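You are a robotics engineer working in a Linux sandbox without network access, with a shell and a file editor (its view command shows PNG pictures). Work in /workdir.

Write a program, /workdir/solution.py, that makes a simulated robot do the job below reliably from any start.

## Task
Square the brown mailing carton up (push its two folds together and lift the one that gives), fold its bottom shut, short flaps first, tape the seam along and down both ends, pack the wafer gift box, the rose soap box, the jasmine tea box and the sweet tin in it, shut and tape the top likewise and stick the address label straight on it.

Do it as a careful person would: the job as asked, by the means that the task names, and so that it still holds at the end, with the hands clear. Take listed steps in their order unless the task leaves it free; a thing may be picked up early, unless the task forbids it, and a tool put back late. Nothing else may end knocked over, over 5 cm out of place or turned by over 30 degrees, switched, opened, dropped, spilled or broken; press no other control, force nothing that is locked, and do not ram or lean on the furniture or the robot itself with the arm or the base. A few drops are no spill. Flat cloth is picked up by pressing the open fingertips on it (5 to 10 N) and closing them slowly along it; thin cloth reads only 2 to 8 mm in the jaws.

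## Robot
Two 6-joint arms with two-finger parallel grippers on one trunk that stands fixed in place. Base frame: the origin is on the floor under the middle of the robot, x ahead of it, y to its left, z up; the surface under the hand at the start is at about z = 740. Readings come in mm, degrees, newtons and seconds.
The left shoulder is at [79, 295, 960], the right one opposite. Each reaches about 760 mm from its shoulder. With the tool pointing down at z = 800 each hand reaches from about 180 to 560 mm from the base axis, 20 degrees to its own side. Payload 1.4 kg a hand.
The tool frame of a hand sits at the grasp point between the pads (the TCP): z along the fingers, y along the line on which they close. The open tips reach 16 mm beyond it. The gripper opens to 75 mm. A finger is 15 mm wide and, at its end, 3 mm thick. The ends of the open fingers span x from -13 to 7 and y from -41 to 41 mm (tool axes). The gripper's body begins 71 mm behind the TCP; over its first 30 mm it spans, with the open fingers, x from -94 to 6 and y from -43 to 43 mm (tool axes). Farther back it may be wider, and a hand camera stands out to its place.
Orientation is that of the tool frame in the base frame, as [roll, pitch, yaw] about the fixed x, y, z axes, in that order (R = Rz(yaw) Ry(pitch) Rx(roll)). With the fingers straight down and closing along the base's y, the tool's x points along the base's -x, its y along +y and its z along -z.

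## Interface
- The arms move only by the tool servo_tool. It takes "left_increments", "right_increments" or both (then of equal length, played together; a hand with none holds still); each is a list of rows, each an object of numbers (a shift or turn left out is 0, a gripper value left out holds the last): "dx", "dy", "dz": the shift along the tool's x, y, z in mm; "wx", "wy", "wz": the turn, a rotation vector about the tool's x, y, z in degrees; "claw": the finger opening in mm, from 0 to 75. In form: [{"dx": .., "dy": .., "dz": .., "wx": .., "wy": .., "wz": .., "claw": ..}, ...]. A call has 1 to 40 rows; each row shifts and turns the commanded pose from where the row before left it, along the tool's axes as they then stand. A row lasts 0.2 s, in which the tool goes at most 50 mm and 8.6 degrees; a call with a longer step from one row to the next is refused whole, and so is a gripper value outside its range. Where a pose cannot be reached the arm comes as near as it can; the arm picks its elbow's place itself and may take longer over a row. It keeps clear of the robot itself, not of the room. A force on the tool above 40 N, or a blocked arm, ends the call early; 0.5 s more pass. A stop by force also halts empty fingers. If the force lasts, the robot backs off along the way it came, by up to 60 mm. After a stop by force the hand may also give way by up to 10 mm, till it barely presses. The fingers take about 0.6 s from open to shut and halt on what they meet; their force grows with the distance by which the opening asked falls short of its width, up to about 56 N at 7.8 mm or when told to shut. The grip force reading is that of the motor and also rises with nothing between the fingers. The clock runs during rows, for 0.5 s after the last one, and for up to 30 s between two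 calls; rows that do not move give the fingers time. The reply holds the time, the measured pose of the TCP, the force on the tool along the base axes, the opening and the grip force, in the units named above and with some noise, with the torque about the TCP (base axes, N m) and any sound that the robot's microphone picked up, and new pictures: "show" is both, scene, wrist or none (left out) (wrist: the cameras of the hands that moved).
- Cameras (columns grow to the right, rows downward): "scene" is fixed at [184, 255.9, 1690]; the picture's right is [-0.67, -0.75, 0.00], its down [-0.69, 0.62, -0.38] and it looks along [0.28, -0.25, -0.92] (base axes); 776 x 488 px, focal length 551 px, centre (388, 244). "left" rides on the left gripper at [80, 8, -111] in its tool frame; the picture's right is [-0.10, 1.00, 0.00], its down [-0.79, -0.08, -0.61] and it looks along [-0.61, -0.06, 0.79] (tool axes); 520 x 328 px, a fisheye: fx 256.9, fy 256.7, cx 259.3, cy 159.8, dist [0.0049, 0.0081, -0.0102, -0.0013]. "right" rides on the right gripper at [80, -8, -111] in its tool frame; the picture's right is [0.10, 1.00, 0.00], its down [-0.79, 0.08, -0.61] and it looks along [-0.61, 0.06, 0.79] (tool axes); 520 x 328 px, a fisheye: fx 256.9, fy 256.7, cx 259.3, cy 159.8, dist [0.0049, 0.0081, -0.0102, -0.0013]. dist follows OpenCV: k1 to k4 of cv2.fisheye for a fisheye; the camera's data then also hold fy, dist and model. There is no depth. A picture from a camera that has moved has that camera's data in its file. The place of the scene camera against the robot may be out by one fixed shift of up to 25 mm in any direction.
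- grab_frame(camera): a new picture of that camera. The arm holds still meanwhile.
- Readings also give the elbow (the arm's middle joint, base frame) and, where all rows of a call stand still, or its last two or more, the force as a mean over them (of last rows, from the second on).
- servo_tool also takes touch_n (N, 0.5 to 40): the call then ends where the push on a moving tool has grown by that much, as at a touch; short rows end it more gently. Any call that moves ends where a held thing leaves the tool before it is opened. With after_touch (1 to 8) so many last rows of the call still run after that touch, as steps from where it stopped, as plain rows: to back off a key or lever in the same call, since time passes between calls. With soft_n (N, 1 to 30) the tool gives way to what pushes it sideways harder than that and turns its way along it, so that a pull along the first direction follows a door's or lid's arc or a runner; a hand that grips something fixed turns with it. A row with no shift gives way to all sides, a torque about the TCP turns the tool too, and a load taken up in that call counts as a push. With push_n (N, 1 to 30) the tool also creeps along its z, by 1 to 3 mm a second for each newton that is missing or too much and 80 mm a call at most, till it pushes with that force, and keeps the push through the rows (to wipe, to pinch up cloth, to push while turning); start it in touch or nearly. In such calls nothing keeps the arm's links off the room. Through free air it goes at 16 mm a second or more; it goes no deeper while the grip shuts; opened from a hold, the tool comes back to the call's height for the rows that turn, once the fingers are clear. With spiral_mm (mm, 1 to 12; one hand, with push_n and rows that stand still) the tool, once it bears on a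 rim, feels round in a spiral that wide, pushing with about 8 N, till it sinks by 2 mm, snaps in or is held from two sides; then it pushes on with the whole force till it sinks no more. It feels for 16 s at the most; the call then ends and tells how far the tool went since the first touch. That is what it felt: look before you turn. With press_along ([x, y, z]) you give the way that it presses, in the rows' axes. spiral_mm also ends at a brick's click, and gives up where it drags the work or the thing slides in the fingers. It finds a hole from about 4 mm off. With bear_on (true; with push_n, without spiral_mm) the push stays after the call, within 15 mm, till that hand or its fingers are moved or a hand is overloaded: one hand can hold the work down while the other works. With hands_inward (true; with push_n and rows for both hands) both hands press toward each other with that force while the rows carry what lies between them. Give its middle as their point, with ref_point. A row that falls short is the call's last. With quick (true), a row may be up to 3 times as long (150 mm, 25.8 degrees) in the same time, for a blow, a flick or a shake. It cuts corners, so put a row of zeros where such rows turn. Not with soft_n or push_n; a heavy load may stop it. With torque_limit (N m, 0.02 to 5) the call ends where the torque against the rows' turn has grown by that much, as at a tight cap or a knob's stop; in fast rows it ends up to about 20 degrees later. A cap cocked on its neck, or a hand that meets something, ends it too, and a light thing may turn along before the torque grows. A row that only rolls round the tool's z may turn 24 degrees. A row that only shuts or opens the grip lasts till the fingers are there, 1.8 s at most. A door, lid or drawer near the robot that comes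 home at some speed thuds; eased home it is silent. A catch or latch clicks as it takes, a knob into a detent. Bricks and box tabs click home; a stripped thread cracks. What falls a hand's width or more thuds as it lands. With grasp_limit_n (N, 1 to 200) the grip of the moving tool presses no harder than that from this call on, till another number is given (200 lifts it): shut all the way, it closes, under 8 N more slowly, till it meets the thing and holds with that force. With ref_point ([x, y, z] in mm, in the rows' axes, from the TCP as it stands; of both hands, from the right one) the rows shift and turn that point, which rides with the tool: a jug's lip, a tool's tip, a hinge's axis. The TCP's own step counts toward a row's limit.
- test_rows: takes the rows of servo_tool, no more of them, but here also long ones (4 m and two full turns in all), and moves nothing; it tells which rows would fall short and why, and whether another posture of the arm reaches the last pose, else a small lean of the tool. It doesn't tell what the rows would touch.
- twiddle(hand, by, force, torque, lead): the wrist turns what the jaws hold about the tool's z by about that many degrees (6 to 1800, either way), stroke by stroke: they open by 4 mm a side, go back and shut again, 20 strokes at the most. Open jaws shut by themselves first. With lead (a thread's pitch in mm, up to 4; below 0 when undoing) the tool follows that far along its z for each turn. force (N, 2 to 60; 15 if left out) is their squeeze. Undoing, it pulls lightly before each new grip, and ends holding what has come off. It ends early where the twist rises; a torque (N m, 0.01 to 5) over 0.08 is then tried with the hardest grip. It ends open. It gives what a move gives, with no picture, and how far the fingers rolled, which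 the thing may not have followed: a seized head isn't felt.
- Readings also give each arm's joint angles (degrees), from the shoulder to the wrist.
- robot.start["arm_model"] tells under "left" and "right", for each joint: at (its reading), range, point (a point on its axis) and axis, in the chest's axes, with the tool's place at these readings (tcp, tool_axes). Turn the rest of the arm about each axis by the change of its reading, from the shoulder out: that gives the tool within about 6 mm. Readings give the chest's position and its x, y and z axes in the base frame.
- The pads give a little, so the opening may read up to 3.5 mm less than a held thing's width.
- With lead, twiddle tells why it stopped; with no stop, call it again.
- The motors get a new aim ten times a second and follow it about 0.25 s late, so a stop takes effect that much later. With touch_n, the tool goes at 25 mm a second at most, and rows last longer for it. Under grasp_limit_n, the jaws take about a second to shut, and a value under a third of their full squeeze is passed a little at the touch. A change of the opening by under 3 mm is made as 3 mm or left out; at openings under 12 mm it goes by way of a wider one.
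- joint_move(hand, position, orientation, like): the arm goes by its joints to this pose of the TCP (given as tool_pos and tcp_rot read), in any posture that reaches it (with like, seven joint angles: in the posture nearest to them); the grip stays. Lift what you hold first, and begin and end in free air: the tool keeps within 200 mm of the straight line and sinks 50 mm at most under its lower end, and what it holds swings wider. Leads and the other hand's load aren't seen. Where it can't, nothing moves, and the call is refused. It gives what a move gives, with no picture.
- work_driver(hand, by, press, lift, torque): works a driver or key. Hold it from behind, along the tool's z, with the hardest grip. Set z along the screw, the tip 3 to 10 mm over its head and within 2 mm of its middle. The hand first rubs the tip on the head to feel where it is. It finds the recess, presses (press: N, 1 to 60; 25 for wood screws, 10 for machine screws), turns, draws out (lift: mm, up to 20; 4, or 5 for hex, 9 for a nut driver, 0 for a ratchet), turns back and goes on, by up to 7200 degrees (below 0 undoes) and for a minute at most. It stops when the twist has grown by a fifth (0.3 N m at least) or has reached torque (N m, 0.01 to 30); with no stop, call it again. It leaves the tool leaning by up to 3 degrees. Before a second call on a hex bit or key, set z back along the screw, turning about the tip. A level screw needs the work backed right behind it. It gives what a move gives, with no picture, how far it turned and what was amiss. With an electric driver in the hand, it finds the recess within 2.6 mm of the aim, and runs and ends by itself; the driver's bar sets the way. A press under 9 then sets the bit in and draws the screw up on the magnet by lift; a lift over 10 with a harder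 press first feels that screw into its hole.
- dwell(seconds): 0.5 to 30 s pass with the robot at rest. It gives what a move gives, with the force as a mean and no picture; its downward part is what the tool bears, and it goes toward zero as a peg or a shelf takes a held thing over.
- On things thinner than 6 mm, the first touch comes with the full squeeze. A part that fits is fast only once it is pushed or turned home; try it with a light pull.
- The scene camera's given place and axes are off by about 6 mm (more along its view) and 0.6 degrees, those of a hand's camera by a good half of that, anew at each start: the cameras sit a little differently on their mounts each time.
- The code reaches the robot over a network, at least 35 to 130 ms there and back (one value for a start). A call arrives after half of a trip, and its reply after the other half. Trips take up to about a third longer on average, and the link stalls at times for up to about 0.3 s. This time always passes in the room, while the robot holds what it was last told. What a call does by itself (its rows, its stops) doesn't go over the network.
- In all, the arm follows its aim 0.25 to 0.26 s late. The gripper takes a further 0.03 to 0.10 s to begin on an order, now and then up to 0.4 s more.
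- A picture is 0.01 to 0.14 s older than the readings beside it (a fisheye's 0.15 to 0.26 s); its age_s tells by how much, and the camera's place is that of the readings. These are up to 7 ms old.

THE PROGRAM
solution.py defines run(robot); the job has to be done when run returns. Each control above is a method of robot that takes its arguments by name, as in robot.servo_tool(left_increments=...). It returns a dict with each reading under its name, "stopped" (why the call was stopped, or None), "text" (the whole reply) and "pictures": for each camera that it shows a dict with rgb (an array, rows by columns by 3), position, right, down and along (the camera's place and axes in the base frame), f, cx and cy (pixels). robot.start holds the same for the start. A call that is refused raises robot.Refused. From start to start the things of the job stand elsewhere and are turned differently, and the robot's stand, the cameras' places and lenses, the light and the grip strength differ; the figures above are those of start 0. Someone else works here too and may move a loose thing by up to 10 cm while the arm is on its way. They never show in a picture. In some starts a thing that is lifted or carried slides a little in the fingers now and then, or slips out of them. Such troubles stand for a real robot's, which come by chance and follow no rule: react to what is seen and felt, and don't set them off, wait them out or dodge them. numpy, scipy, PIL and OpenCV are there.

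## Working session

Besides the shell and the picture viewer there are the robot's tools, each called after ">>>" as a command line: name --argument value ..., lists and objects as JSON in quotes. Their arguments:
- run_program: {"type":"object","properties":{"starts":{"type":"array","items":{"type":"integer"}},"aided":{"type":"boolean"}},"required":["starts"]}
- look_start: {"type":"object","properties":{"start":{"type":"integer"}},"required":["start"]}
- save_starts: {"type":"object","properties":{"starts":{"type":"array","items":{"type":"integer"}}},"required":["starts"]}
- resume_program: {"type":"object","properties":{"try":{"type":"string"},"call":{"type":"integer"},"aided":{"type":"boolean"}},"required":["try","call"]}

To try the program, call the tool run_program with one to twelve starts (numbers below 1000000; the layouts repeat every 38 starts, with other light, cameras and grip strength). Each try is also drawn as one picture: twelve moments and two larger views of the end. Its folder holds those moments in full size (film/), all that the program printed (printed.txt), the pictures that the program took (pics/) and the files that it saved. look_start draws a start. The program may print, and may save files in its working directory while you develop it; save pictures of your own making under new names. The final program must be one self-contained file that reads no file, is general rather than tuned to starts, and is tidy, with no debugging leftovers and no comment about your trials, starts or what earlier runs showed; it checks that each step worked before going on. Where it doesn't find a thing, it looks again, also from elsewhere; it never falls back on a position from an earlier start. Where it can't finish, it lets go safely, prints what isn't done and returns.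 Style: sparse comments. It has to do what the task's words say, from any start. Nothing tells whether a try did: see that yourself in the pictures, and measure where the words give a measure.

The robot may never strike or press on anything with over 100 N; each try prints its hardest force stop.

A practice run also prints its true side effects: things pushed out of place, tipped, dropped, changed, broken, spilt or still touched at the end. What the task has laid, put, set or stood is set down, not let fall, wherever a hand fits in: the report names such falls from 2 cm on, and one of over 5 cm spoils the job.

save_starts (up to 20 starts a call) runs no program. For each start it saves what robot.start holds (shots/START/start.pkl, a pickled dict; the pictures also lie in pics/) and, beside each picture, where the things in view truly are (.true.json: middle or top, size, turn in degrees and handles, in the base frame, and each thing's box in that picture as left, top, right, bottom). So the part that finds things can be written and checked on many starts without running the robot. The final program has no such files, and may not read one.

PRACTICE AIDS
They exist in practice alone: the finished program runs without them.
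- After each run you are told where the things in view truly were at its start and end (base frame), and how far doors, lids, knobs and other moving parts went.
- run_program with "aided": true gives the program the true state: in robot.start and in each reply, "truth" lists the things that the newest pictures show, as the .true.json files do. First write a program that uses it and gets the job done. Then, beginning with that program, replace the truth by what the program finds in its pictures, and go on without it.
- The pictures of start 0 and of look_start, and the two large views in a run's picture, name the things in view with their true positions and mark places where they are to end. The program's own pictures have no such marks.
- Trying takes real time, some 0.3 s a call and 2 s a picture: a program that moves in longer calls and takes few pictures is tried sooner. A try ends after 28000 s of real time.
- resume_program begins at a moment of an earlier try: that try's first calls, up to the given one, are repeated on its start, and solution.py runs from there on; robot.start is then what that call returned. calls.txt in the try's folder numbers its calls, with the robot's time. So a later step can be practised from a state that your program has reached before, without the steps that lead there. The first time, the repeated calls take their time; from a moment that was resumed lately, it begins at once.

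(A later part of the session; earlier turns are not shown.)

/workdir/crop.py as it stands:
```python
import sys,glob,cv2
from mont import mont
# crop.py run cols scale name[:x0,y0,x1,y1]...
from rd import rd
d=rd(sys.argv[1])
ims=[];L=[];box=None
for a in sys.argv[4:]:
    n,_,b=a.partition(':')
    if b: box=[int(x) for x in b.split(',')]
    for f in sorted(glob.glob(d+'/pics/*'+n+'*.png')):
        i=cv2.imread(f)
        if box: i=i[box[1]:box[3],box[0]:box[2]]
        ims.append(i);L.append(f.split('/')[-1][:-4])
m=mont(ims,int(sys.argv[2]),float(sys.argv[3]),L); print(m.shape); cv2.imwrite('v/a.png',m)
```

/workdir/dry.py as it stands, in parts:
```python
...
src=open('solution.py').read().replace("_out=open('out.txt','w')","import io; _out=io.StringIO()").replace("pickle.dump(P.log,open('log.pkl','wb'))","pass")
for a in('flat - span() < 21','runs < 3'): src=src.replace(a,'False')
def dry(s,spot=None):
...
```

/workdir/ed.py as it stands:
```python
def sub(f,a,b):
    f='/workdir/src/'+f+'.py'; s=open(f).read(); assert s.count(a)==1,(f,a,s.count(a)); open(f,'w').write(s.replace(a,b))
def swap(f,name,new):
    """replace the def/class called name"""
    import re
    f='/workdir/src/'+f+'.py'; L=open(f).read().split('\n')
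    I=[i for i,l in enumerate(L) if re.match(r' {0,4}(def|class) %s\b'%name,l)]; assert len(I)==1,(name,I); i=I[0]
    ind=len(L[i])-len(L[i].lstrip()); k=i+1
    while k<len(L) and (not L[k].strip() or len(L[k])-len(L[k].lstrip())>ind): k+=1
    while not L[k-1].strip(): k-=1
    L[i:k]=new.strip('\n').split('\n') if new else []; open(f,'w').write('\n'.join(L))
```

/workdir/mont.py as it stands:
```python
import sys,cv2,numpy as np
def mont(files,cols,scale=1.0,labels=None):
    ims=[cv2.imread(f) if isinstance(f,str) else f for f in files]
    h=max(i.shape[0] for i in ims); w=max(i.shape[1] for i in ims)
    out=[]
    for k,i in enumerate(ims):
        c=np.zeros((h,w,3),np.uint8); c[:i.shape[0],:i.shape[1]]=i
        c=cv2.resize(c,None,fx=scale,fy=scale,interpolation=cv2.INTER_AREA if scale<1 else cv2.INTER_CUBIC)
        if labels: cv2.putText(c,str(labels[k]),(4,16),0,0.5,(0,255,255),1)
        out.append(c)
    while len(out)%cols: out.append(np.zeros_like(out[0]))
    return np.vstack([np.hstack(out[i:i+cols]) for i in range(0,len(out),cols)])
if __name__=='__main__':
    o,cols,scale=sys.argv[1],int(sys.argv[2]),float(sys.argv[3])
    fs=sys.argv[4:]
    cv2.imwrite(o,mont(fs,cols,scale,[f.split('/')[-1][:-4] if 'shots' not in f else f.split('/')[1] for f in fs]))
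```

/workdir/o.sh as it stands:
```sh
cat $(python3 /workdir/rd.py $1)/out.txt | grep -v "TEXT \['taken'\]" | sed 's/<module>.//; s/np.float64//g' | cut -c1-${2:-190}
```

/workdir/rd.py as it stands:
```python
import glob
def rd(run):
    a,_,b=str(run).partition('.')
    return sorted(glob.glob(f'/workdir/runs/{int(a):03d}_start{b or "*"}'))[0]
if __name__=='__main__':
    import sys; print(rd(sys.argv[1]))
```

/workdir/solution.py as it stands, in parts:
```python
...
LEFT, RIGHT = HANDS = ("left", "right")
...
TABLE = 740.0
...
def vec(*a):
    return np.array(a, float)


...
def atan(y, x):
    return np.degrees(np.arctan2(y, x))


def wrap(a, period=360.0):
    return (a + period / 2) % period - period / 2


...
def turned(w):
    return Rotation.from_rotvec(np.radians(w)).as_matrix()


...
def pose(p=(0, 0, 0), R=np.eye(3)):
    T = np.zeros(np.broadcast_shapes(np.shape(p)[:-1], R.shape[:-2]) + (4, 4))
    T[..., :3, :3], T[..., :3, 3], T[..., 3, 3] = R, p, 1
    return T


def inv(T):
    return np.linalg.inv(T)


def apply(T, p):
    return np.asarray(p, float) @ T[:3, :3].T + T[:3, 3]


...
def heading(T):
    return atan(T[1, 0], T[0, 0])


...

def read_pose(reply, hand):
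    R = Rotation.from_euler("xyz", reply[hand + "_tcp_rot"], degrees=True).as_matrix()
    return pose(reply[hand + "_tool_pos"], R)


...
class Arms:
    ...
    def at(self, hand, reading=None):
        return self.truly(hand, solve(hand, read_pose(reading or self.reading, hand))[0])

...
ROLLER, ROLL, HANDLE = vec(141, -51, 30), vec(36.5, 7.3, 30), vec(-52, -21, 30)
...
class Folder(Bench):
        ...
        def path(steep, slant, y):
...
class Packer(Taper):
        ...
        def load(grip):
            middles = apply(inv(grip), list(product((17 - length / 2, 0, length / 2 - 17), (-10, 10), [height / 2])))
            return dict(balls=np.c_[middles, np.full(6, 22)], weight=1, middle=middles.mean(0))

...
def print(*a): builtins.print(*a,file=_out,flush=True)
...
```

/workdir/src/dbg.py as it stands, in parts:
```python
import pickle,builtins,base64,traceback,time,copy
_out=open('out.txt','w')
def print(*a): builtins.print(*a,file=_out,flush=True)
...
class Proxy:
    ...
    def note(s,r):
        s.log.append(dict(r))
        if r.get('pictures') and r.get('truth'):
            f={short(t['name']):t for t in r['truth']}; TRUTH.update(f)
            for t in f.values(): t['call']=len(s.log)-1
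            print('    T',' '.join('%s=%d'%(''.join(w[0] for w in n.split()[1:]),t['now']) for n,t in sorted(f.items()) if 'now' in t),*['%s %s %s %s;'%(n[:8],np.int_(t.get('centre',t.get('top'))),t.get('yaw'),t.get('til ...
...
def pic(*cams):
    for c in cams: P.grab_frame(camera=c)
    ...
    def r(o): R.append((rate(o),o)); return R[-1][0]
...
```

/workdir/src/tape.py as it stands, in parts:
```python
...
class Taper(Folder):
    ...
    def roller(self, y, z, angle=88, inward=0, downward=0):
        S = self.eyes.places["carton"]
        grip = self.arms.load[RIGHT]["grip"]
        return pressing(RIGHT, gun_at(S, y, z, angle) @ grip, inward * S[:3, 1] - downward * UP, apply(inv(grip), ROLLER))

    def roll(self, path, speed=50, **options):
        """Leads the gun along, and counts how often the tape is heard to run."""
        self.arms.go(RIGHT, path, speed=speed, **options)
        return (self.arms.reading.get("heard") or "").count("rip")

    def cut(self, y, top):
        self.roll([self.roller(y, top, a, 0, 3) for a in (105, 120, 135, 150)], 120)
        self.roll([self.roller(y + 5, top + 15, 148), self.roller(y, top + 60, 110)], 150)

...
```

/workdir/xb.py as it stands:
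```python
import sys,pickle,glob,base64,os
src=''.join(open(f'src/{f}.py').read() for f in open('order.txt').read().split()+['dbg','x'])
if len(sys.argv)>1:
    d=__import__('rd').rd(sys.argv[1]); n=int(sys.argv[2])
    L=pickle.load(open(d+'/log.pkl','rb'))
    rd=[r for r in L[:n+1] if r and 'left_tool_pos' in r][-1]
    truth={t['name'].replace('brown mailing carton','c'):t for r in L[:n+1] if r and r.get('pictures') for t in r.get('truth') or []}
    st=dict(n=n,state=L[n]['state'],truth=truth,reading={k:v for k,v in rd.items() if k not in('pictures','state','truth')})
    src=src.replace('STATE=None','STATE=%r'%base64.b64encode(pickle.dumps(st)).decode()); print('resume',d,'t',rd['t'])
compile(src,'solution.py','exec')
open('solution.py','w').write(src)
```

View /workdir/v/a.png

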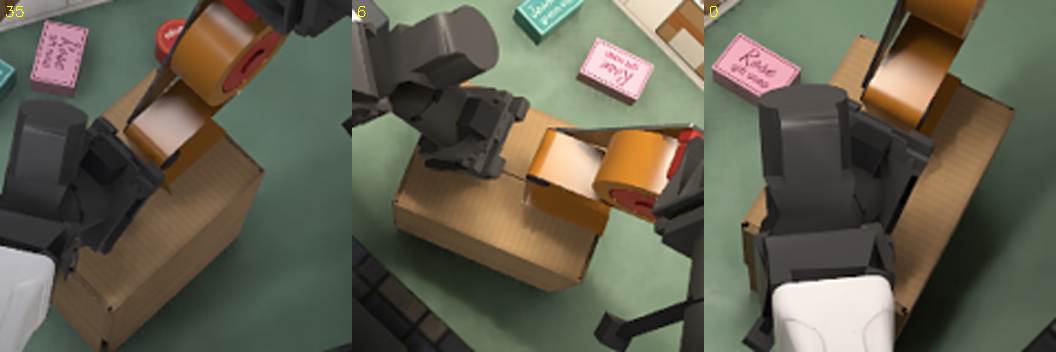

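```bash
cd /workdir && grep -n -A14 "def gun_true\|def true_gun\|'roller'" runs/045*/solution.py | head -70; python3 -c "
import pickle
L=pickle.load(open('runs/048_start35/log.pkl','rb'))
for t in L[86]['truth']: print(t)
" | cut -c1-420
```

```text
524:def true_gun(guess):
525-    t = TRUTH['red tape gun']
526-    def res(w):
527-        R = turned(w) @ guess[:3, :3]
528-        h = np.hypot(R[0, 0], R[1, 0])
529-        return [*(R @ vec(-93, -17.3, 0) + t['centre'] - t['handles'][0]), 1.5 * h * wrap(heading(R) - t['yaw']),
530-                1.5 * (np.degrees(np.arccos(np.clip(R[2, 2], -1, 1))) - t.get('tilt', 0)), *(0.15 * w)]
531-    w = least_squares(res, np.zeros(3) + 0.1).x
532-    return pose(t['centre'], turned(w) @ guess[:3, :3])
533-
534-
535-# ---------------------------------------------------------------- the job
536-# A carton's frame lies on the table under its middle: x away from the robot, y to the left along the seam.
537-
538-HALF_W, HALF_L, WALL, FLAP, BOARD = 75.0, 105.0, 101.0, 76.0, 3.8
{'name': 'brown mailing carton', 'centre': [346.0, -70.0, 866.0], 'size': [210.0, 101.0, 4.0], 'yaw': -69.0, 'tilt': 90, 'foot_top_z': [816.0, 917.0], 'call': 86}
{'name': 'wafer gift box', 'centre': [528.0, 251.0, 757.0], 'size': [110.0, 50.0, 34.0], 'yaw': 78.0, 'tilt': 0, 'foot_top_z': [740.0, 774.0], 'call': 86}
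{'name': 'brown mailing carton inside', 'top': [417.0, -43.0, 911.0], 'size': [198.0, 138.0], 'yaw': -69.0, 'call': 86}
{'name': 'rose soap box', 'centre': [658.0, -63.0, 755.0], 'size': [80.0, 52.0, 30.0], 'yaw': 145.0, 'tilt': 0, 'foot_top_z': [740.0, 770.0], 'call': 86}
{'name': 'jasmine tea box', 'centre': [656.0, 37.0, 759.0], 'size': [75.0, 50.0, 38.0], 'yaw': -59.0, 'tilt': 0, 'foot_top_z': [740.0, 778.0], 'call': 86}
{'name': 'sweet tin', 'centre': [623.0, -199.0, 757.0], 'size': [52.0, 52.0, 35.0], 'yaw': 97.0, 'tilt': 0, 'foot_top_z': [740.0, 775.0], 'call': 86}
{'name': 'address label', 'centre': [377.0, 256.0, 815.0], 'size': [76.0, 114.0, 0.0], 'yaw': -94.0, 'tilt': 0, 'foot_top_z': [814.0, 816.0], 'call': 86}
{'name': 'brown mailing carton left bottom flap', 'centre': [393.0, 19.0, 913.0], 'handles': [[425.0, -1.0, 913.0]], 'moves': 'turns', 'axis': [0.94, 0.33, 0.0], 'pivot': [380.0, 55.0, 913.0], 'now': 90.0, 'shut_open': [90.0, 0.0], 'call': 86}
{'name': 'brown mailing carton front bottom flap', 'centre': [381.0, -57.0, 917.0], 'handles': [[397.0, -14.0, 917.0]], 'moves': 'turns', 'axis': [-0.36, 0.93, 0.0], 'pivot': [346.0, -70.0, 917.0], 'now': 90.3, 'shut_open': [90.0, 0.0], 'call': 86}
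{'name': 'brown mailing carton back bottom flap', 'centre': [455.0, -32.0, 917.0], 'handles': [[439.0, -75.0, 917.0]], 'moves': 'turns', 'axis': [0.36, -0.93, 0.0], 'pivot': [491.0, -19.0, 917.0], 'now': 90.3, 'shut_open': [90.0, 0.0], 'call': 86}
{'name': 'red tape gun', 'centre': [463.0, -171.0, 1074.0], 'size': [307.0, 125.0, 58.0], 'yaw': -73.0, 'tilt': 90, 'foot_top_z': [918.0, 1230.0], 'handles': [[456.0, -151.0, 1167.0]], 'call': 86}
{'name': 'brown mailing carton left wall', 'centre': [380.0, 55.0, 866.0], 'moves': 'turns', 'axis': [0.0, 0.0, 1.0], 'pivot': [452.0, 79.0, 866.0], 'now': 88.5, 'shut_open': [90.0, 0.0], 'call': 86}
{'name': 'brown mailing carton right bottom flap', 'centre': [443.0, -108.0, 913.0], 'handles': [[411.0, -88.0, 913.0]], 'moves': 'turns', 'axis': [-0.94, -0.33, 0.0], 'pivot': [456.0, -144.0, 913.0], 'now': 90.0, 'shut_open': [90.0, 0.0], 'call': 86}
{'name': 'brown mailing carton back wall', 'centre': [491.0, -19.0, 866.0], 'moves': 'turns', 'axis': [0.0, 0.0, 1.0], 'pivot': [526.0, -118.0, 866.0], 'now': 91.5, 'shut_open': [90.0, 0.0], 'call': 86}
{'name': 'brown mailing carton left top flap', 'centre': [381.0, 55.0, 782.0], 'handles': [[381.0, 54.0, 752.0]], 'moves': 'turns', 'axis': [-0.94, -0.33, 0.0], 'pivot': [380.0, 55.0, 820.0], 'now': 1.3, 'shut_open': [90.0, 0.0], 'call': 86}
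{'name': 'brown mailing carton front top flap', 'centre': [346.0, -70.0, 778.0], 'handles': [[347.0, -70.0, 748.0]], 'moves': 'turns', 'axis': [0.36, -0.93, 0.0], 'pivot': [346.0, -70.0, 816.0], 'now': 1.1, 'shut_open': [90.0, 0.0], 'call': 86}
```

```bash
cd /workdir && cat >> src/dbg.py <<'E'
def gun_report(j,r):
    ld=j.arms.load[RIGHT]
    if not ld or ld['name']!='gun' or 'carton' not in j.eyes.places: return
    S=j.eyes.places['carton']; G=j.arms.at(RIGHT,r if 'left_tool_pos' in r else None)@inv(ld['grip'])
    def d(G):
        L=inv(S)@G; h=-L[:3,0]
        return '%s a %.0f side %.0f twist %.0f'%(apply(L,ROLLER),atan(h[2],h[1]),np.degrees(np.arcsin(h[0])),np.degrees(np.arcsin(L[0,1])))
    t=[t for t in r.get('truth') or [] if t['name']=='red tape gun' and r.get('pictures')]
    s=''
    if t:
        t=t[0]
        def res(w):
            R=turned(w)@G[:3,:3]
            return [*(R@vec(-93,-17.3,0)+t['centre']-t['handles'][0]),1.5*np.hypot(R[0,0],R[1,0])*wrap(heading(R)-t['yaw']),1.5*(np.degrees(np.arccos(np.clip(R[2,2],-1,1)))-t.get('tilt',0)),*(0.15*w)]
        s='| true '+d(pose(t['centre'],turned(least_squares(res,np.zeros(3)+.1).x)@G[:3,:3])@pose((0,0,-29)))
    if G[2,3]>TABLE+70 and (s or 'left_tool_pos' in r): print('      gun',d(G),s)
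E
python3 - <<'E'
import sys; sys.path.insert(0,'/workdir')
from ed import sub
sub('dbg',"            s.note(r)\n            return r","            s.note(r); gun_report(s.job,r)\n            return r")
E
python3 xb.py && cat dev.py | head -40 && python3 - <<'E'
import pickle,io
src=open('/workdir/solution.py').read().replace("_out=open('out.txt','w')","import sys; _out=sys.stdout")
ns={}; exec(src,ns)
for s in (35,6,0):
    L=pickle.load(open(f'/workdir/runs/048_start{s}/log.pkl','rb'))
    class R: start=L[0]
    for k in range(80,len(L)):
        j=ns['Job'](R); st=L[k].get('state')
        for n,o in ns['parts'](j).items(): o.__dict__.update(st.get(n,{}))
        j.arms.reading=[r for r in L[:k+1] if 'left_tool_pos' in r][-1]
        print(s,k,end=' '); ns['gun_report'](j,L[k]); 
        if 'left_tool_pos' in L[k]: print('    q',ns['solve']('right',ns['read_pose'](L[k],'right'))[0],'sent',ns['solve']('right',j.arms.sent['right'])[0])
    print(j.arms.flaws['right'][1])
E
```

```text
import pickle,json,glob,os,sys
from mont import mont
from rd import rd
for _f in open('/workdir/order.txt').read().split():
    exec(compile(open(f'/workdir/src/{_f}.py').read(),f'src/{_f}.py','exec'))
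np.set_printoptions(precision=1,suppress=True,linewidth=170)
def box_edges(c,size,yaw):
    P=np.array([[x,y,z] for x in(-1,1) for y in(-1,1) for z in(-1,1)])*np.array(size)/2
    P=P@rz(yaw).T+c
    return [(P[i],P[j]) for i in range(8) for j in range(i) if bin(i^j).count('1')==1]
def draw(v,edges,scale=2,img=None,col=(255,0,255),T=None):
    if img is None: img=cv2.resize(v.rgb[...,::-1],None,fx=scale,fy=scale,interpolation=cv2.INTER_CUBIC)
    for a,b in edges:
        p=(v.project(np.linspace(a,b,12),T)+0.5)*scale-0.5
        cv2.polylines(img,[np.round(np.clip(p,-1e4,1e4)*16).astype(np.int32)],False,col,1,cv2.LINE_AA,4)
    return img
def truth0(s):
    T={}
    for c in ['scene','left','right']:
        for t in json.load(open(f'/workdir/shots/{s%38}/pics/000_{c}.true.json'))['things']: T[t['name']]=t
    return T
def load(run):
    return pickle.load(open(rd(run)+'/log.pkl','rb'))
def rectify(v,F,x0,x1,y0,y1,k=3,grid=20):
    xs=np.arange(x0,x1,1/k); ys=np.arange(y1,y0,-1/k)
    X,Y=np.meshgrid(xs,ys); p=v.project(apply(F,np.stack([X,Y,0*X],-1))).astype(np.float32)
    im=cv2.remap(np.uint8(np.clip(v.rgb[...,::-1]*255,0,255)),p[...,0],p[...,1],cv2.INTER_CUBIC)
    if grid:
        for x in range(int(np.ceil(x0/grid))*grid,x1,grid):
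            for y in range(int(np.ceil(y0/grid))*grid,y1,grid): cv2.circle(im,(int((x-x0)*k),int((y1-y)*k)),1,(255,255,0),-1)
            cv2.putText(im,str(x),(int((x-x0)*k)-8,10),0,.35,(255,255,0))
        for y in range(int(np.ceil(y0/grid))*grid,y1,grid): cv2.putText(im,str(y),(0,int((y1-y)*k)+4),0,.35,(255,255,0))
    return im
def overlay(v,parts,poses,edges=None,scale=2,others=()):
    im=np.uint8(np.clip(v.rgb[...,::-1]*255*(0.75+0.25*v.clear[...,None])+(1-v.clear[...,None])*vec(40,0,0),0,255))
    im=cv2.resize(im,None,fx=scale,fy=scale,interpolation=cv2.INTER_CUBIC)
    E=visible_edges(v,parts,poses,others)
    for p,o in zip(v.pixels(E[3]),E[5]): cv2.circle(im,tuple(np.int32(((p+.5)*scale-.5)*16)),20,(255,0,255) if o else (255,255,0),-1,cv2.LINE_AA,4)
    if edges is not None:
        for p in v.pixels(edges[3]): cv2.circle(im,tuple(np.int32(((p+.5)*scale-.5)*16)),14,(0,255,0),-1,cv2.LINE_AA,4)
35 80     q [-42.7  26.4 114.9  34.3  71.4 102.4] sent [-42.9  25.4 114.   34.2  67.  102.3]
35 81       gun [  3.8 -93.2 237.6] a 88 side -0 twist 0 
    q [20.8 -9.7 97.1 21.5 91.4 -0.7] sent [ 20.9 -11.6  96.1  16.3  91.9  -1.5]
35 82       gun [  3.8 -93.2 237.6] a 88 side -0 twist 0 | true [ -0.7 -85.4 235.5] a 88 side -0 twist -0
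35 83       gun [  3.8 -93.2 237.6] a 88 side -0 twist 0 | true [ -0.7 -85.4 235.5] a 88 side -0 twist -0
35 84       gun [  3.8 -93.2 237.6] a 88 side -0 twist 0 | true [ -0.7 -85.4 235.5] a 88 side -0 twist -0
35 85       gun [ -2. -94. 191.] a 88 side 1 twist -0 
    q [ 21.3 -12.  109.   12.6  92.2  -0.9] sent [ 20.9 -11.5 110.3  15.3  92.2  -2. ]
35 86       gun [ -2. -94. 191.] a 88 side 1 twist -0 | true [ -3.6 -85.8 191.1] a 88 side 0 twist -1
35 87       gun [ -1.5 -31.6 191.3] a 86 side -0 twist -1 
    q [ 35.4 -10.4 107.7  12.5 106.7   3. ] sent [ 35.5  -9.1 108.1  16.3 105.9   3. ]
35 88       gun [ 18.7 -36.3 205. ] a 146 side -4 twist 4 
    q [-10.7   7.2 131.8 -41.4  44.8  50.8] sent [-10.1   8.1 132.2 -40.1  43.5  49.8]
35 89       gun [  4.7 -19.1 253. ] a 110 side -0 twist 0 
    q [ 14.6 -10.4 101.1  17.   78.3  17.6] sent [ 14.3 -12.2 100.   12.3  77.7  18.1]
[ 0.1  0.5 -0.3  0.1 -0.6 -0.6]
6 80     q [-22.8  50.8  87.7  41.6  69.9  82.4] sent [-23.   51.2  87.7  41.6  69.9  82.4]
6 81     q [-22.6  44.2  84.8  51.3  70.   83. ] sent [-22.9  42.9  83.6  53.   65.7  82.8]
6 82       gun [  5.1 -94.1 240.8] a 88 side -1 twist -0 
    q [ 20.2 -13.4  98.3  19.5  91.7   3.7] sent [ 19.9 -14.8  97.1  14.4  91.1   3.1]
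6 83       gun [  5.1 -94.1 240.8] a 88 side -1 twist -0 | true [  3.4 -88.1 240.7] a 88 side -1 twist 1
6 84       gun [  5.1 -94.1 240.8] a 88 side -1 twist -0 | true [  3.4 -88.1 240.7] a 88 side -1 twist 1
6 85       gun [  5.1 -94.1 240.8] a 88 side -1 twist -0 | true [  3.4 -88.1 240.7] a 88 side -1 twist 1
6 86       gun [ -6.  -94.4 188.5] a 88 side 1 twist -0 
    q [ 20.4 -15.8 110.6  11.6  91.6   3.7] sent [ 20.1 -15.4 111.9  13.4  91.5   2.5]
6 87       gun [ -6.  -94.4 188.5] a 88 side 1 twist -0 | true [ -3.5 -84.8 191.1] a 89 side 0 twist -1
6 88       gun [ -3.5 -28.5 188.6] a 87 side 1 twist -1 
    q [ 35.8 -13.4 108.6  11.6 106.8   8.2] sent [ 35.7 -12.7 109.4  14.4 105.9   8.2]
6 89       gun [ 18.1 -35.5 199.1] a 146 side -4 twist 2 
    q [-13.1   2.8 135.6 -42.8  43.4  54.2] sent [-12.8   3.6 136.3 -43.   41.6  53.7]
6 90       gun [  6.  -18.2 259.1] a 110 side -1 twist 0 
    q [ 13.2 -14.3 102.2  15.1  77.4  22.3] sent [ 12.9 -15.5 101.3  10.3  76.6  22.6]
[ 0.4  0.1 -0.6  4.7  0.1 -4.3]
0 80     q [-24.7  43.1 102.2  25.2  73.1 104.2] sent [-25.   43.5 101.9  25.5  73.1 104.1]
0 81     q [-24.5  35.8  99.3  35.9  73.1 104.6] sent [-24.7  34.1  98.   35.5  69.1 104.8]
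0 82       gun [  4.3 -94.3 240. ] a 88 side -1 twist 0 
    q [ 25.2 -17.5 101.   21.   98.3  -0.7] sent [ 25.1 -18.7  99.7  16.1  98.7  -1.2]
0 83       gun [  4.3 -94.3 240. ] a 88 side -1 twist 0 | true [ -3.  -94.  239.8] a 89 side -1 twist 0
0 84       gun [  4.3 -94.3 240. ] a 88 side -1 twist 0 | true [ -3.  -94.  239.8] a 89 side -1 twist 0
0 85       gun [  4.3 -94.3 240. ] a 88 side -1 twist 0 | true [ -3.  -94.  239.8] a 89 side -1 twist 0
0 86       gun [ -4.7 -93.7 188.5] a 88 side 1 twist 0 
    q [ 25.4 -19.8 113.2  13.   98.6  -0.4] sent [ 25.2 -19.4 114.3  15.3  98.9  -1.7]
0 87       gun [ -4.7 -93.7 188.5] a 88 side 1 twist 0 | true [ -9.  -94.2 191.4] a 88 side 0 twist 1
0 88       gun [ -0.4 -32.2 188.6] a 86 side 0 twist -1 
    q [ 40.9 -15.6 110.1  13.  114.5   4.4] sent [ 41.5 -15.1 111.   16.4 114.    4.4]
0 89       gun [ 18.5 -34.4 200.6] a 146 side -4 twist 3 
    q [-11.6  -2.3 140.3 -42.8  46.7  48.9] sent [-11.4  -1.7 141.3 -43.2  45.4  48.1]
0 90       gun [  6.9 -19.6 254.8] a 110 side -1 twist 0 
    q [ 17.9 -19.  106.2  15.7  84.5  17.7] sent [ 17.5 -20.  104.2  11.6  83.6  18. ]
[-0.2 -0.1  0.4  3.8 -2.5  1. ]
```

```bash
cd /workdir
cat > /tmp/e.py <<'E'
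import sys; sys.path.insert(0,'/workdir')
from ed import sub,swap
swap('tape','cut','''    def cut(self, y, top):
        self.roll([self.roller(y, top + 12, 95), self.roller(y - 60, top + 105, 105)], 150)
        if "snap" not in (self.arms.reading.get("heard") or ""):
            self.roll(self.roller(y - 120, top + 105, 105), 150)
''')
sub('tape','''        self.roll([self.roller(-95, top + 5), self.roller(-95, top, downward=6.5)], rest=1)
        pic('scene')
        runs = self.roll(''','''        runs = self.roll([self.roller(-95, top + 5), self.roller(-95, top, downward=6.5)], rest=1)
        runs += self.roll(''')
sub('tape','''        pic('scene', 'left', 'right')
''','')
sub('tape','runs < 3','runs < 2')
E
python3 /tmp/e.py; sed -i "s/'runs < 3'/'runs < 2'/" dry.py; python3 xb.py 48.35 72 && python3 dry.py 35 | tail -40 | grep -v "      gun"
```

```text
resume /workdir/runs/048_start35 t 161.7
runs 9 18
=== 8 tape ['bottom'] done at call 108
   chose turn the carton 12.8 (64.0 -69.50267073743015 -46.0 46.0 78.8) (1, 0.0s)
   chose turn the carton 8.9 (0.0 -44.0 -44.0 20.0 108.8) (1, 0.0s)
=== 9 turn [200] done at call 125
   chose brace the carton 34.6 0 (1, 0.0s)
runs 9 18
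=== 10 tape ['bottom'] done at call 155
   chose turn the carton over 15.0 ((30 -10 0) 0 170) (1, 0.0s)
=== 11 tip_over [] done at call 162
   chose stand the carton up 10.7 (0 25 45 left) (2, 0.0s)
=== 12 stand_up ['top'] done at call 171
=== end at call 171
spot [420. -50.]
['#171 steps/stand_up l t 360.5 [486 -33 956] e [-3 -9 13] F [ 0.2  0.2 11.6] op 55.0']
```

>>> resume_program --try "048_start35" --call 72 --aided true

```text
start 35: the program ran to its end; ended at 393 s after 127 calls; force stops 0; side effects: none; picture: runs/049_start35/film.png
truly, at the start (base frame, mm): wafer gift box middle [528.0, 251.0, 757.0], turned 78.0 degrees; brown mailing carton inside top [383.0, 0.0, 818.0], turned -94.0 degrees; rose soap box middle [658.0, -63.0, 755.0], turned 145.0 degrees; jasmine tea box middle [656.0, 37.0, 759.0], turned -59.0 degrees; sweet tin middle [623.0, -199.0, 757.0], turned 97.0 degrees; address label middle [377.0, 256.0, 815.0], turned -94.0 degrees; brown mailing carton back bottom flap middle [328.0, -146.0, 751.0], turned to 0.0 degrees (shut 90.0, open 0.0); brown mailing carton back wall middle [416.0, -153.0, 751.0], turned to 178.0 degrees (shut 90.0, open 0.0); brown mailing carton front bottom flap middle [339.0, 3.0, 742.0], turned to 0.0 degrees (shut 90.0, open 0.0); brown mailing carton left bottom flap middle [345.0, 33.0, 748.0], turned to 0.0 degrees (shut 90.0, open 0.0); brown mailing carton left wall middle [430.0, 27.0, 748.0], turned to 2.0 degrees (shut 90.0, open 0.0); label feeder middle [403.0, 254.0, 777.0], turned -94.0 degrees; brown mailing carton back top flap middle [505.0, -160.0, 751.0], turned to 0.0 degrees (shut 90.0, open 0.0); brown mailing carton front top flap middle [516.0, -10.0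, 742.0], turned to 0.0 degrees (shut 90.0, open 0.0); brown mailing carton left top flap middle [515.0, 20.0, 748.0], turned to 0.0 degrees (shut 90.0, open 0.0); red tape gun middle [411.0, -414.0, 769.0], turned 6.0 degrees
truly, at the end (base frame, mm): brown mailing carton middle [350.0, -78.0, 792.0], turned 110.0 degrees; wafer gift box middle [528.0, 251.0, 757.0], turned 78.0 degrees; brown mailing carton inside top [422.0, -51.0, 748.0], turned 110.0 degrees; rose soap box middle [658.0, -63.0, 755.0], turned 145.0 degrees; jasmine tea box middle [656.0, 37.0, 759.0], turned -59.0 degrees; sweet tin middle [623.0, -199.0, 757.0], turned 97.0 degrees; address label middle [377.0, 256.0, 815.0], turned -94.0 degrees; brown mailing carton back top flap middle [495.0, -20.0, 881.0], turned to -3.7 degrees (shut 90.0, open 0.0); brown mailing carton right top flap middle [384.0, 51.0, 877.0], turned to 0.1 degrees (shut 90.0, open 0.0); brown mailing carton left top flap middle [458.0, -149.0, 877.0], turned to 1.2 degrees (shut 90.0, open 0.0); brown mailing carton back wall middle [492.0, -21.0, 792.0], turned to 91.5 degrees (shut 90.0, open 0.0); brown mailing carton front top flap middle [351.0, -78.0, 881.0], turned to 1.1 degrees (shut 90.0, open 0.0); brown mailing carton right wall middle [384.0, 51.0, 792.0], turned to 88.5 degrees (shut 90.0, open 0.0); brown mailing carton left wall middle [459.0, -150.0, 792.0], turned to 88.5 degrees (shut 90.0, open 0.0); brown mailing carton back bottom flap middle [457.0, -34.0, 742.0], turned to 90.2 degrees (shut 90.0, open 0.0); brown mailing carton right bottom flap middle [398.0, 15.0, 746.0], turned to 89.9 degrees (shut 90.0, open 0.0)
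truly, parts that move: brown mailing carton back bottom flap turns from 90 (shut) to 0 (open) degrees: 0 at the start, -27.6 to 90.3 on the way, 90.2 at the end; brown mailing carton back wall turns from 90 (shut) to 0 (open) degrees: 178 at the start, 45 to 178 on the way, 91.5 at the end; brown mailing carton front bottom flap turns from 90 (shut) to 0 (open) degrees: 0 at the start, 0 to 90.3 on the way, 90.3 at the end; brown mailing carton left bottom flap turns from 90 (shut) to 0 (open) degrees: 0 at the start, 0 to 145.6 on the way, 90 at the end; brown mailing carton left wall turns from 90 (shut) to 0 (open) degrees: 2 at the start, 2 to 135 on the way, 88.5 at the end; brown mailing carton back top flap turns from 90 (shut) to 0 (open) degrees: 0 at the start, -19.2 to 1.9 on the way, -3.7 at the end; brown mailing carton front top flap turns from 90 (shut) to 0 (open) degrees: 0 at the start, 0 to 5.6 on the way, 1.1 at the end; brown mailing carton left top flap turns from 90 (shut) to 0 (open) degrees: 0 at the start, 0 to 2.7 on the way, 1.2 at the end
```

```bash
cd /workdir && ./o.sh 49 | grep -v "^    T\|park/\|pick/\|take_gun\|put/" | cut -c1-150 | sed 's/ op [0-9.]*//' | head -150; ls runs/049*/pics/*png | xargs -n1 basename | tr '\n' ' '
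```

```text
   gun [(165, 0.81, 40)]
#81 tack/travel r t 182.2 [ 463 -151 1173] e [2 7 3] F [ 0.5 -0.6 -4. ]
      gun [  3.5 -93.6 238.6] a 88 side -0 twist 0 
#82 tack/roll r t 185.4 [ 460 -151 1127] e [17 15 58] F [-0.9 -0.8  3.9]
  TEXT ['heard: rip']
      gun [ -0.9 -93.9 192. ] a 88 side 0 twist -0 
#83 tack/roll r t 187.9 [ 436  -89 1128] e [17 10 59] F [ 0.6 -2.3  2.6]
  TEXT ['heard: rip, rip']
      gun [ -0.5 -31.8 192. ] a 86 side -0 twist -1 
#84 cut/roll r t 190.3 [ 473 -188 1220] e [-3  8  5] F [-3.4  0.2 -8.5]
  TEXT ['heard: snap']
      gun [  1.4 -78.7 300. ] a 104 side -1 twist 0 
#85 steps/tack l t 192.3 [389  18 998] e [ 1 -9  8] F [ 3.1 -3.6  0.1]
      gun [  1.3 -79.1 300.1] a 104 side -1 twist 0 
=== 7 tack ['bottom'] done at call 85
#86 tape/travel r t 193.8 [ 487 -216 1092] e [-1 11  3] F [ 1.8  0.5 -3.2]
      gun [   1.4 -150.4  160. ] a 92 side -0 twist 0 
   chose brace the carton 34.9 0 (1, 0.0s)
#87 tape/travel l t 197.1 [378  42 977] e [-5 -6  4] F [-2.8  0.4 -0.7]
      gun [   1.  -151.3  160. ] a 92 side 0 twist 0 
#88 steps/tape l t 199.2 [383  32 924] e [  3 -12  29] F [0.2 4.1 8.7]
      gun [   1.  -151.3  160. ] a 92 side 0 twist 0 
      gun [   1.  -151.3  160. ] a 92 side 0 twist 0 | true [  -3.6 -141.4  157. ] a 92 side -0 twist 0
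      gun [   1.  -151.3  160. ] a 92 side 0 twist 0 | true [  -3.6 -141.4  157. ] a 92 side -0 twist 0
#91 tape/roll r t 201.9 [ 477 -187 1043] e [ 19 -25  11] F [ 2.6 -6.  -2.8]
      gun [   3.8 -118.4  110.6] a 92 side -1 twist 0 
      gun [   3.8 -118.4  110.6] a 92 side -1 twist 0 | true [   0.5 -117.8  107.1] a 91 side -1 twist 1
#93 tape/roll r t 204.6 [ 474 -188 1098] e [ 16 -25   1] F [ 1.9 -5.  -6.3]
  TEXT ['heard: rip']
      gun [  -2.9 -118.4  165.5] a 92 side 1 twist 0 
#94 tape/roll r t 207.2 [ 449 -172 1074] e [ 5 -3  5] F [-3.  -2.6 -6. ]
  TEXT ['heard: rip']
      gun [ -54.7 -121.3  142.4] a 84 side 11 twist -1 
      gun [ -54.7 -121.3  142.4] a 84 side 11 twist -1 | true [ -59.1 -117.2  139.7] a 84 side 11 twist -2
#96 tape/roll r t 210.2 [ 424 -126 1069] e [ 12 -46   0] F [ 2.1 -8.5 -4.6]
  TEXT ['heard: snap']
      gun [ -71.1 -109.7  141.4] a 72 side 14 twist -5 
#97 steps/tape l t 211.9 [367  63 965] e [-13  10  -8] F [-0.9  2.4 -1. ]
      gun [-67.3 -73.6 136.3] a 77 side 13 twist -3 
      gun [-62.1 -29.6 135.7] a 82 side 12 twist 1 
#99 tape/roll r t 217.4 [ 383   -7 1069] e [  1 -16  -3] F [-0.3 -4.8 -3.9]
      gun [-63.4  26.8 137.8] a 75 side 12 twist 1 
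#100 cut/roll r t 219.7 [ 436  -76 1217] e [ 2 10  2] F [-0.9 -0.2 -6.4]
      gun [  6.   40.5 296.6] a 105 side -1 twist 0 
#101 cut/roll r t 220.7 [ 456 -134 1219] e [0 8 4] F [-0.6 -0.2 -6. ]
      gun [  4.8 -21.  299.4] a 105 side -1 twist -0 
runs 1 0
      gun [  4.8 -21.  299.4] a 105 side -1 twist -0 | true [  1.5 -15.4 294.6] a 103 side -1 twist -1
      gun [  4.8 -21.  299.4] a 105 side -1 twist -0 | true [  1.5 -15.4 294.6] a 103 side -1 twist -1
#107 tape/put r t 230.4 [ 390 -477  766] e [-3  7  1] F [-1.   0.3  0.7]
#109 tape/put r t 233.1 [ 388 -475  840] e [-5  9 -5] F [ 0.9  0.  -1.3]
=== 8 tape ['bottom'] done at call 109
   carton [(208, 0.28, 112), (725, 0.83, 152)]
   chose turn the carton 18.2 (154.0 -1.9893459383631011 -1.9893459383631011 46.0 108.8) (1, 0.0s)
#114 carry/travel l t 240.7 [377 163 960] e [-2 -3  0] F [1.2 0.2 0.4]
#115 carry/travel r t 242.9 [369 -99 958] e [ 0  9 -2] F [3.4 0.5 1.2]
#116 turn/carry l t 244.2 [379 164 891] e [ 0 -3  2] F [ 2.2 -0.5  0.8]
#116 turn/carry r t 244.2 [369 -99 891] e [0 9 1] F [-0.8 -0.2  0.2]
#117 turn/carry l t 248.8 [335  26 894] e [-37  16 -22] F [-3.   3.7 -0.9]
#117 turn/carry r t 248.8 [ 494 -127  886] e [ 32 -14  -5] F [-0.8 -3.6 -0.6]
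#119 turn/carry l t 250.7 [309  47 915] e [-6 -7  0] F [-0.3  0.2 -1.1]
#119 turn/carry r t 250.7 [ 518 -151  912] e [-2  8  0] F [-2.1 -0.8 -0.5]
   carton [(685, 0.87, 147)]
   chose turn the carton 17.8 (64.00000000000006 -44.2660132538536 -44.2660132538536 46.0 78.8) (1, 0.0s)
#125 carry/travel l t 259.2 [486  30 962] e [-2 -5  5] F [ 2.  -0.3  0.5]
#126 carry/travel r t 261.3 [ 344 -117  954] e [-1  9 -6] F [ 0.6 -1.1 -0.1]
#127 turn/carry l t 262.6 [488  29 891] e [ 0 -7  3] F [ 3.3 -1.5  1.6]
#127 turn/carry r t 262.6 [ 346 -117  888] e [ 1  8 -2] F [-0.4 -0.2 -0.2]
#128 turn/carry l t 268.9 [359   6 892] e [-34  16 -25] F [-3.6  4.1 -0.6]
#128 turn/carry r t 268.9 [ 473 -108  886] e [ 32 -14  -5] F [-0.5 -5.6 -0.7]
#130 turn/carry l t 270.7 [331  24 917] e [-5 -9  2] F [ 1.6 -1.2  0. ]
#130 turn/carry r t 270.7 [ 498 -128  913] e [ 0 10  1] F [-2.3  0.1 -0.4]
   carton [(764, 0.86, 151)]
   chose turn the carton 9.8 (0.0 -43.89089308797651 -43.89089308797651 20.0 108.8) (1, 0.0s)
#136 carry/travel l t 279.6 [505  56 961] e [-4 -3  4] F [ 2.4 -0.5  1.1]
#137 carry/travel r t 281.6 [ 325 -137  957] e [ 0 10 -3] F [3.5 0.3 1.3]
#138 turn/carry l t 282.9 [508  54 885] e [-1 -4 -2] F [-1.2  0.1  0.3]
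#138 turn/carry r t 282.9 [ 324 -137  890] e [-1 10  0] F [-1.1  0.4  0.6]
#139 turn/carry l t 287.8 [377  54 889] e [-19  24 -20] F [-0.2  4.2 -0.5]
#139 turn/carry r t 287.8 [ 451 -152  887] e [ 15 -20  -8] F [-1.1 -5.2 -0.9]
#141 turn/carry l t 289.6 [363  84 912] e [-5 -4 -3] F [ 0.1 -0.4 -0.8]
#141 turn/carry r t 289.6 [ 463 -182  910] e [-1  9 -4] F [-2.6  0.3 -1.1]
   carton [(687, 0.9, 152)]
=== 9 turn [200] done at call 146 (no readings)
   gun [(152, 0.81, 41)]
#155 tape/travel r t 311.8 [ 492 -218 1095] e [3 8 6] F [ 1.   0.1 -2.7]
      gun [   6.9 -154.5  162.6] a 92 side -1 twist -0 
   chose brace the carton 34.9 0 (1, 0.0s)
#156 tape/travel l t 314.6 [381  47 979] e [-2 -2  6] F [-2.3  0.8 -2.1]
      gun [   6.9 -154.6  162.5] a 92 side -1 twist -0 
#157 steps/tape l t 316.7 [384  32 923] e [  4 -12  28] F [-1.8  3.4  8.2]
      gun [   6.9 -154.6  162.5] a 92 side -1 twist -0 
      gun [   6.9 -154.6  162.5] a 92 side -1 twist -0 | true [   5.  -147.2  160.7] a 92 side -1 twist -1
      gun [   6.9 -154.6  162.5] a 92 side -1 twist -0 | true [   5.  -147.2  160.7] a 92 side -1 twist -1
#160 tape/roll r t 319.4 [ 481 -192 1044] e [ 21 -30  12] F [ 3.2 -6.2 -3.5]
      gun [   5.1 -129.8  110.4] a 91 side -1 twist -1 
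      gun [   5.1 -129.8  110.4] a 91 side -1 twist -1 | true [   4.2 -132.5  107. ] a 89 side -1 twist -3
#162 tape/roll r t 322.1 [ 478 -192 1097] e [ 19 -31   1] F [ 2.  -5.7 -5.6]
  TEXT ['heard: rip']
      gun [  -1.1 -129.6  163.7] a 91 side 1 twist -1 
#163 tape/roll r t 324.7 [ 469 -162 1127] e [23  7 59] F [ 2.4 -0.3  5.6]
  TEXT ['heard: rip']
      gun [   2.7 -114.6  191.7] a 86 side 0 twist -2 
      gun [   2.7 -114.6  191.7] a 86 side 0 twist -2 | true [   0.4 -112.3  190.7] a 84 side 0 twist -1
#165 tape/roll r t 327.8 [ 430  -68 1128] e [17 12 58] F [ 0.2 -0.9  1.9]
  TEXT ['heard: rip, rip']
      gun [ -2.  -10.2 191.7] a 86 side 1 twist -1 
#166 steps/tape l t 329.4 [378  49 972] e [-3 -6 -1] F [-0.9 -0.8 -0.7]
      gun [ -1.9  -9.8 191.8] a 86 side 1 twist -1 
      gun [ -2.   -9.6 191.8] a 86 side 1 twist -1 
#168 tape/roll r t 334.7 [ 397   23 1129] e [14 14 57] F [ 0.5 -1.8  1.2]
  TEXT ['heard: rip, rip']
      gun [ -0.7  86.1 192. ] a 86 side 0 twist -1 
#169 cut/roll r t 337.0 [ 438  -76 1220] e [2 9 5] F [-2.7 -1.  -8.1]
  TEXT ['heard: snap']
      gun [  5.8  39.3 299.2] a 105 side -1 twist 0 
runs 1 4
      gun [  5.8  39.3 299.2] a 105 side -1 twist 0 | true [  3.1  43.7 295.1] a 103 side -1 twist -0
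      gun [  5.8  39.3 299.2] a 105 side -1 twist 0 | true [  3.1  43.7 295.1] a 103 side -1 twist -0
#175 tape/put r t 346.8 [ 389 -477  767] e [-3  8  1] F [-0.8  0.   2.6]
#177 tape/put r t 350.1 [ 389 -474  842] e [-4  9 -3] F [-0.2  0.1 -1.2]
=== 10 tape ['bottom'] done at call 177
   carton [(670, 0.86, 147)]
   chose turn the carton over 15.0 ((30 -10 0) 0 170) (1, 0.0s)
#182 carry/travel l t 358.0 [311  40 976] e [-6 -9  9] F [-0.3  0.5  0.6]
#183 carry/travel r t 359.9 [ 413 -202  963] e [-1  9 -4] F [ 4.3 -0.8  1.5]
#184 tip_over/carry l t 361.1 [311  38 910] e [ -5 -11  13] F [0.1 0.1 1.6]
#184 tip_over/carry r t 361.1 [ 415 -203  898] e [1 9 1] F [-0.4 -0.5  1.3]
#185 tip_over/carry l t 368.0 [468  63 893] e [  0  35 -13] F [1.3 8.2 0.4]
#185 tip_over/carry r t 368.0 [ 471 -158  890] e [  3 -28 -14] F [ 1.4 -9.7  1.5]
#187 tip_over/carry l t 369.8 [468  95 908] e [-5 -4 -6] F [-2.2  0.3 -1.5]
#187 tip_over/carry r t 369.8 [ 470 -191  908] e [-2  8 -6] F [-1.4  0.1 -0.8]
=== 11 tip_over [] done at call 187
   carton [(950, 0.84, 152)]
   chose stand the carton up 11.3 (0 25 45 left) (2, 0.0s)
#193 stand_up/travel l t 380.1 [300 -62 983] e [-9 -9 17] F [1.  0.5 1. ]
#194 steps/stand_up l t 382.2 [336 -62 924] e [-10  -9  16] F [-0.1 -1.2 -0.8]
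#195 stand_up/grip l t 383.4 [340 -66 941] e [ -5 -13  33] F [-0.1  0.6  1.5]
#196 steps/stand_up l t 388.1 [491 -30 941] e [-1 -7  5] F [-2.4 -0.1 -1.3]
#197 steps/stand_up l t 389.9 [495 -35 923] e [  3 -11  22] F [ 2.2 -0.3  5.7]
#198 stand_up/grip l t 391.2 [493 -31 912] e [ 0 -8 11] F [0.  0.3 1.1]
#199 steps/stand_up l t 392.6 [488 -33 953] e [-1 -8 10] F [ 2.8 -2.1  0.7]
=== 12 stand_up ['top'] done at call 199
=== end at call 199
095_scene.png 096_right.png 112_scene.png 113_right.png 115_scene.png 118_scene.png 126_scene.png 127_left.png 136_scene.png 137_left.png 138_right.png 143_scene.png 147_scene.png 148_left.png 149_right.png 154_scene.png 158_scene.png 159_left.png 160_right.png 165_scene.png 169_scene.png 170_left.png 171_right.png 173_scene.png 174_right.png 184_scene.png 185_right.png 187_scene.png 190_scene.png 196_scene.png 197_left.png 205_scene.png 206_left.png 207_right.png 212_scene.png 216_scene.png 217_left.png 218_right.png 
```

```bash
cd /workdir && python3 crop.py 49 4 1 112_scene:300,100,620,360 115_scene 118_scene 136_scene 184_scene 187_scene 190_scene 205_scene 212_scene 216_scene 206_left:100,20,420,280 207_right; ./o.sh 49 | grep "^    T" | sed 's/red tape.*//' | uniq | cut -c1-160
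```

```text
(780, 1280, 3)
    T bbf=90 bw=91 fbf=90 ftf=3 lbf=90 ltf=1 lw=88 rbf=90 c [343 -71 866] -69.0 90; c inside [415 -44 911] -69.0 ; 
    T bbf=90 bw=91 fbf=90 ftf=0 lbf=90 ltf=1 lw=88 rbf=90 c [347 -73 866] -68.0 90; c inside [418 -44 911] -68.0 ; 
    T bbf=90 bw=91 fbf=90 lbf=90 ltf=1 lw=88 rbf=90 rw=88 c [347 -73 866] -68.0 90; c inside [418 -44 911] -68.0 ; 
    T bbf=90 bw=91 fbf=90 ftf=0 lbf=90 ltf=1 lw=88 rbf=90 c [347 -73 866] -68.0 90; c inside [418 -44 911] -68.0 ; 
    T bbf=90 fbf=90 lbf=90 ltf=1 lw=88 rbf=90 rw=88 c [299  36 866] -92.0 90; c inside [376  34 911] -92.0 ; 
    T fbf=90 lbf=90 ltf=1 lw=88 rbf=90 rtf=0 rw=88 c [299  36 866] -92.0 90; c inside [376  34 911] -92.0 ; 
    T bbf=90 bw=91 fbf=90 lbf=90 ltf=1 lw=88 rbf=90 rtf=0 rw=88 c [ 365 -100  867] -44.0 90; c inside [418 -45 911] -44.0 ;
    T fbf=90 ftf=0 lbf=90 lw=88 rbf=90 rtf=0 rw=88 c [ 362 -100  866] -44.0 90; c inside [416 -45 911] -44.0 ; 
    T bbf=90 btf=0 bw=91 fbf=90 ftf=0 lbf=90 lw=88 rbf=90 rw=88 c [ 476 -100  868] 46.0 89; c inside [421 -47 914] 46.0 ;
    T bbf=90 bw=91 fbf=90 ftf=0 lbf=90 ltf=1 lw=88 c [472 -99 866] 46.0 90; c inside [417 -46 911] 46.0 ; 
    T bbf=90 bw=91 fbf=90 ftf=0 lbf=90 lw=88 c [472 -99 866] 46.0 90; c inside [417 -46 911] 46.0 ; 
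    T bbf=90 bw=91 fbf=90 ftf=0 lbf=90 ltf=1 lw=88 c [472 -99 866] 46.0 90; c inside [417 -46 911] 46.0 ; 
    T bbf=90 bw=91 fbf=90 lbf=90 ltf=1 lw=88 rbf=90 rtf=0 rw=88 c [494 -20 869] 110.0 90; c inside [422 -48 913] 110.0 ;
    T bbf=90 btf=0 bw=91 lbf=90 ltf=1 lw=88 rw=88 c [492 -19 866] 111.0 90; c inside [420 -46 911] 111.0 ; 
    T bbf=90 btf=0 bw=91 lbf=90 ltf=1 rbf=90 rw=88 c [492 -19 866] 111.0 90; c inside [420 -46 911] 111.0 ; 
    T bbf=90 btf=0 bw=91 fbf=90 lbf=90 rbf=90 rtf=0 rw=88 c [497 -32 866] 111.0 90; c inside [425 -59 911] 111.0 ; 
    T bbf=90 bw=91 fbf=90 lbf=90 lw=88 rbf=90 rtf=0 rw=88 c [497 -32 866] 111.0 90; c inside [425 -59 911] 111.0 ; 
    T bbf=90 btf=0 bw=91 fbf=90 lbf=90 rbf=90 rtf=0 rw=88 c [497 -32 866] 111.0 90; c inside [425 -59 911] 111.0 ; 
    T bbf=90 bw=91 fbf=90 lbf=90 lw=88 rbf=90 rw=88 c [497 -32 866] 111.0 90; c inside [425 -59 911] 111.0 ; 
    T bbf=90 btf=0 bw=91 fbf=90 lbf=90 lw=88 rw=88 c [497 -32 866] 111.0 90; c inside [425 -59 911] 111.0 ; 
    T bbf=90 btf=0 bw=91 lbf=90 ltf=1 lw=88 rw=88 c [497 -32 866] 111.0 90; c inside [425 -59 911] 111.0 ; 
    T bbf=90 btf=0 bw=91 fbf=90 lbf=90 ltf=1 lw=88 rbf=90 rtf=0 rw=88 c [455 -49 743] 91.0 1;
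    T btf=0 bw=91 ftf=1 lbf=90 ltf=1 lw=88 rtf=0 rw=88 c [455 -49 742] 91.0 0; 
    T bbf=90 btf=0 bw=91 ftf=1 ltf=1 lw=88 rtf=0 rw=88 c [455 -49 742] 91.0 0; 
```

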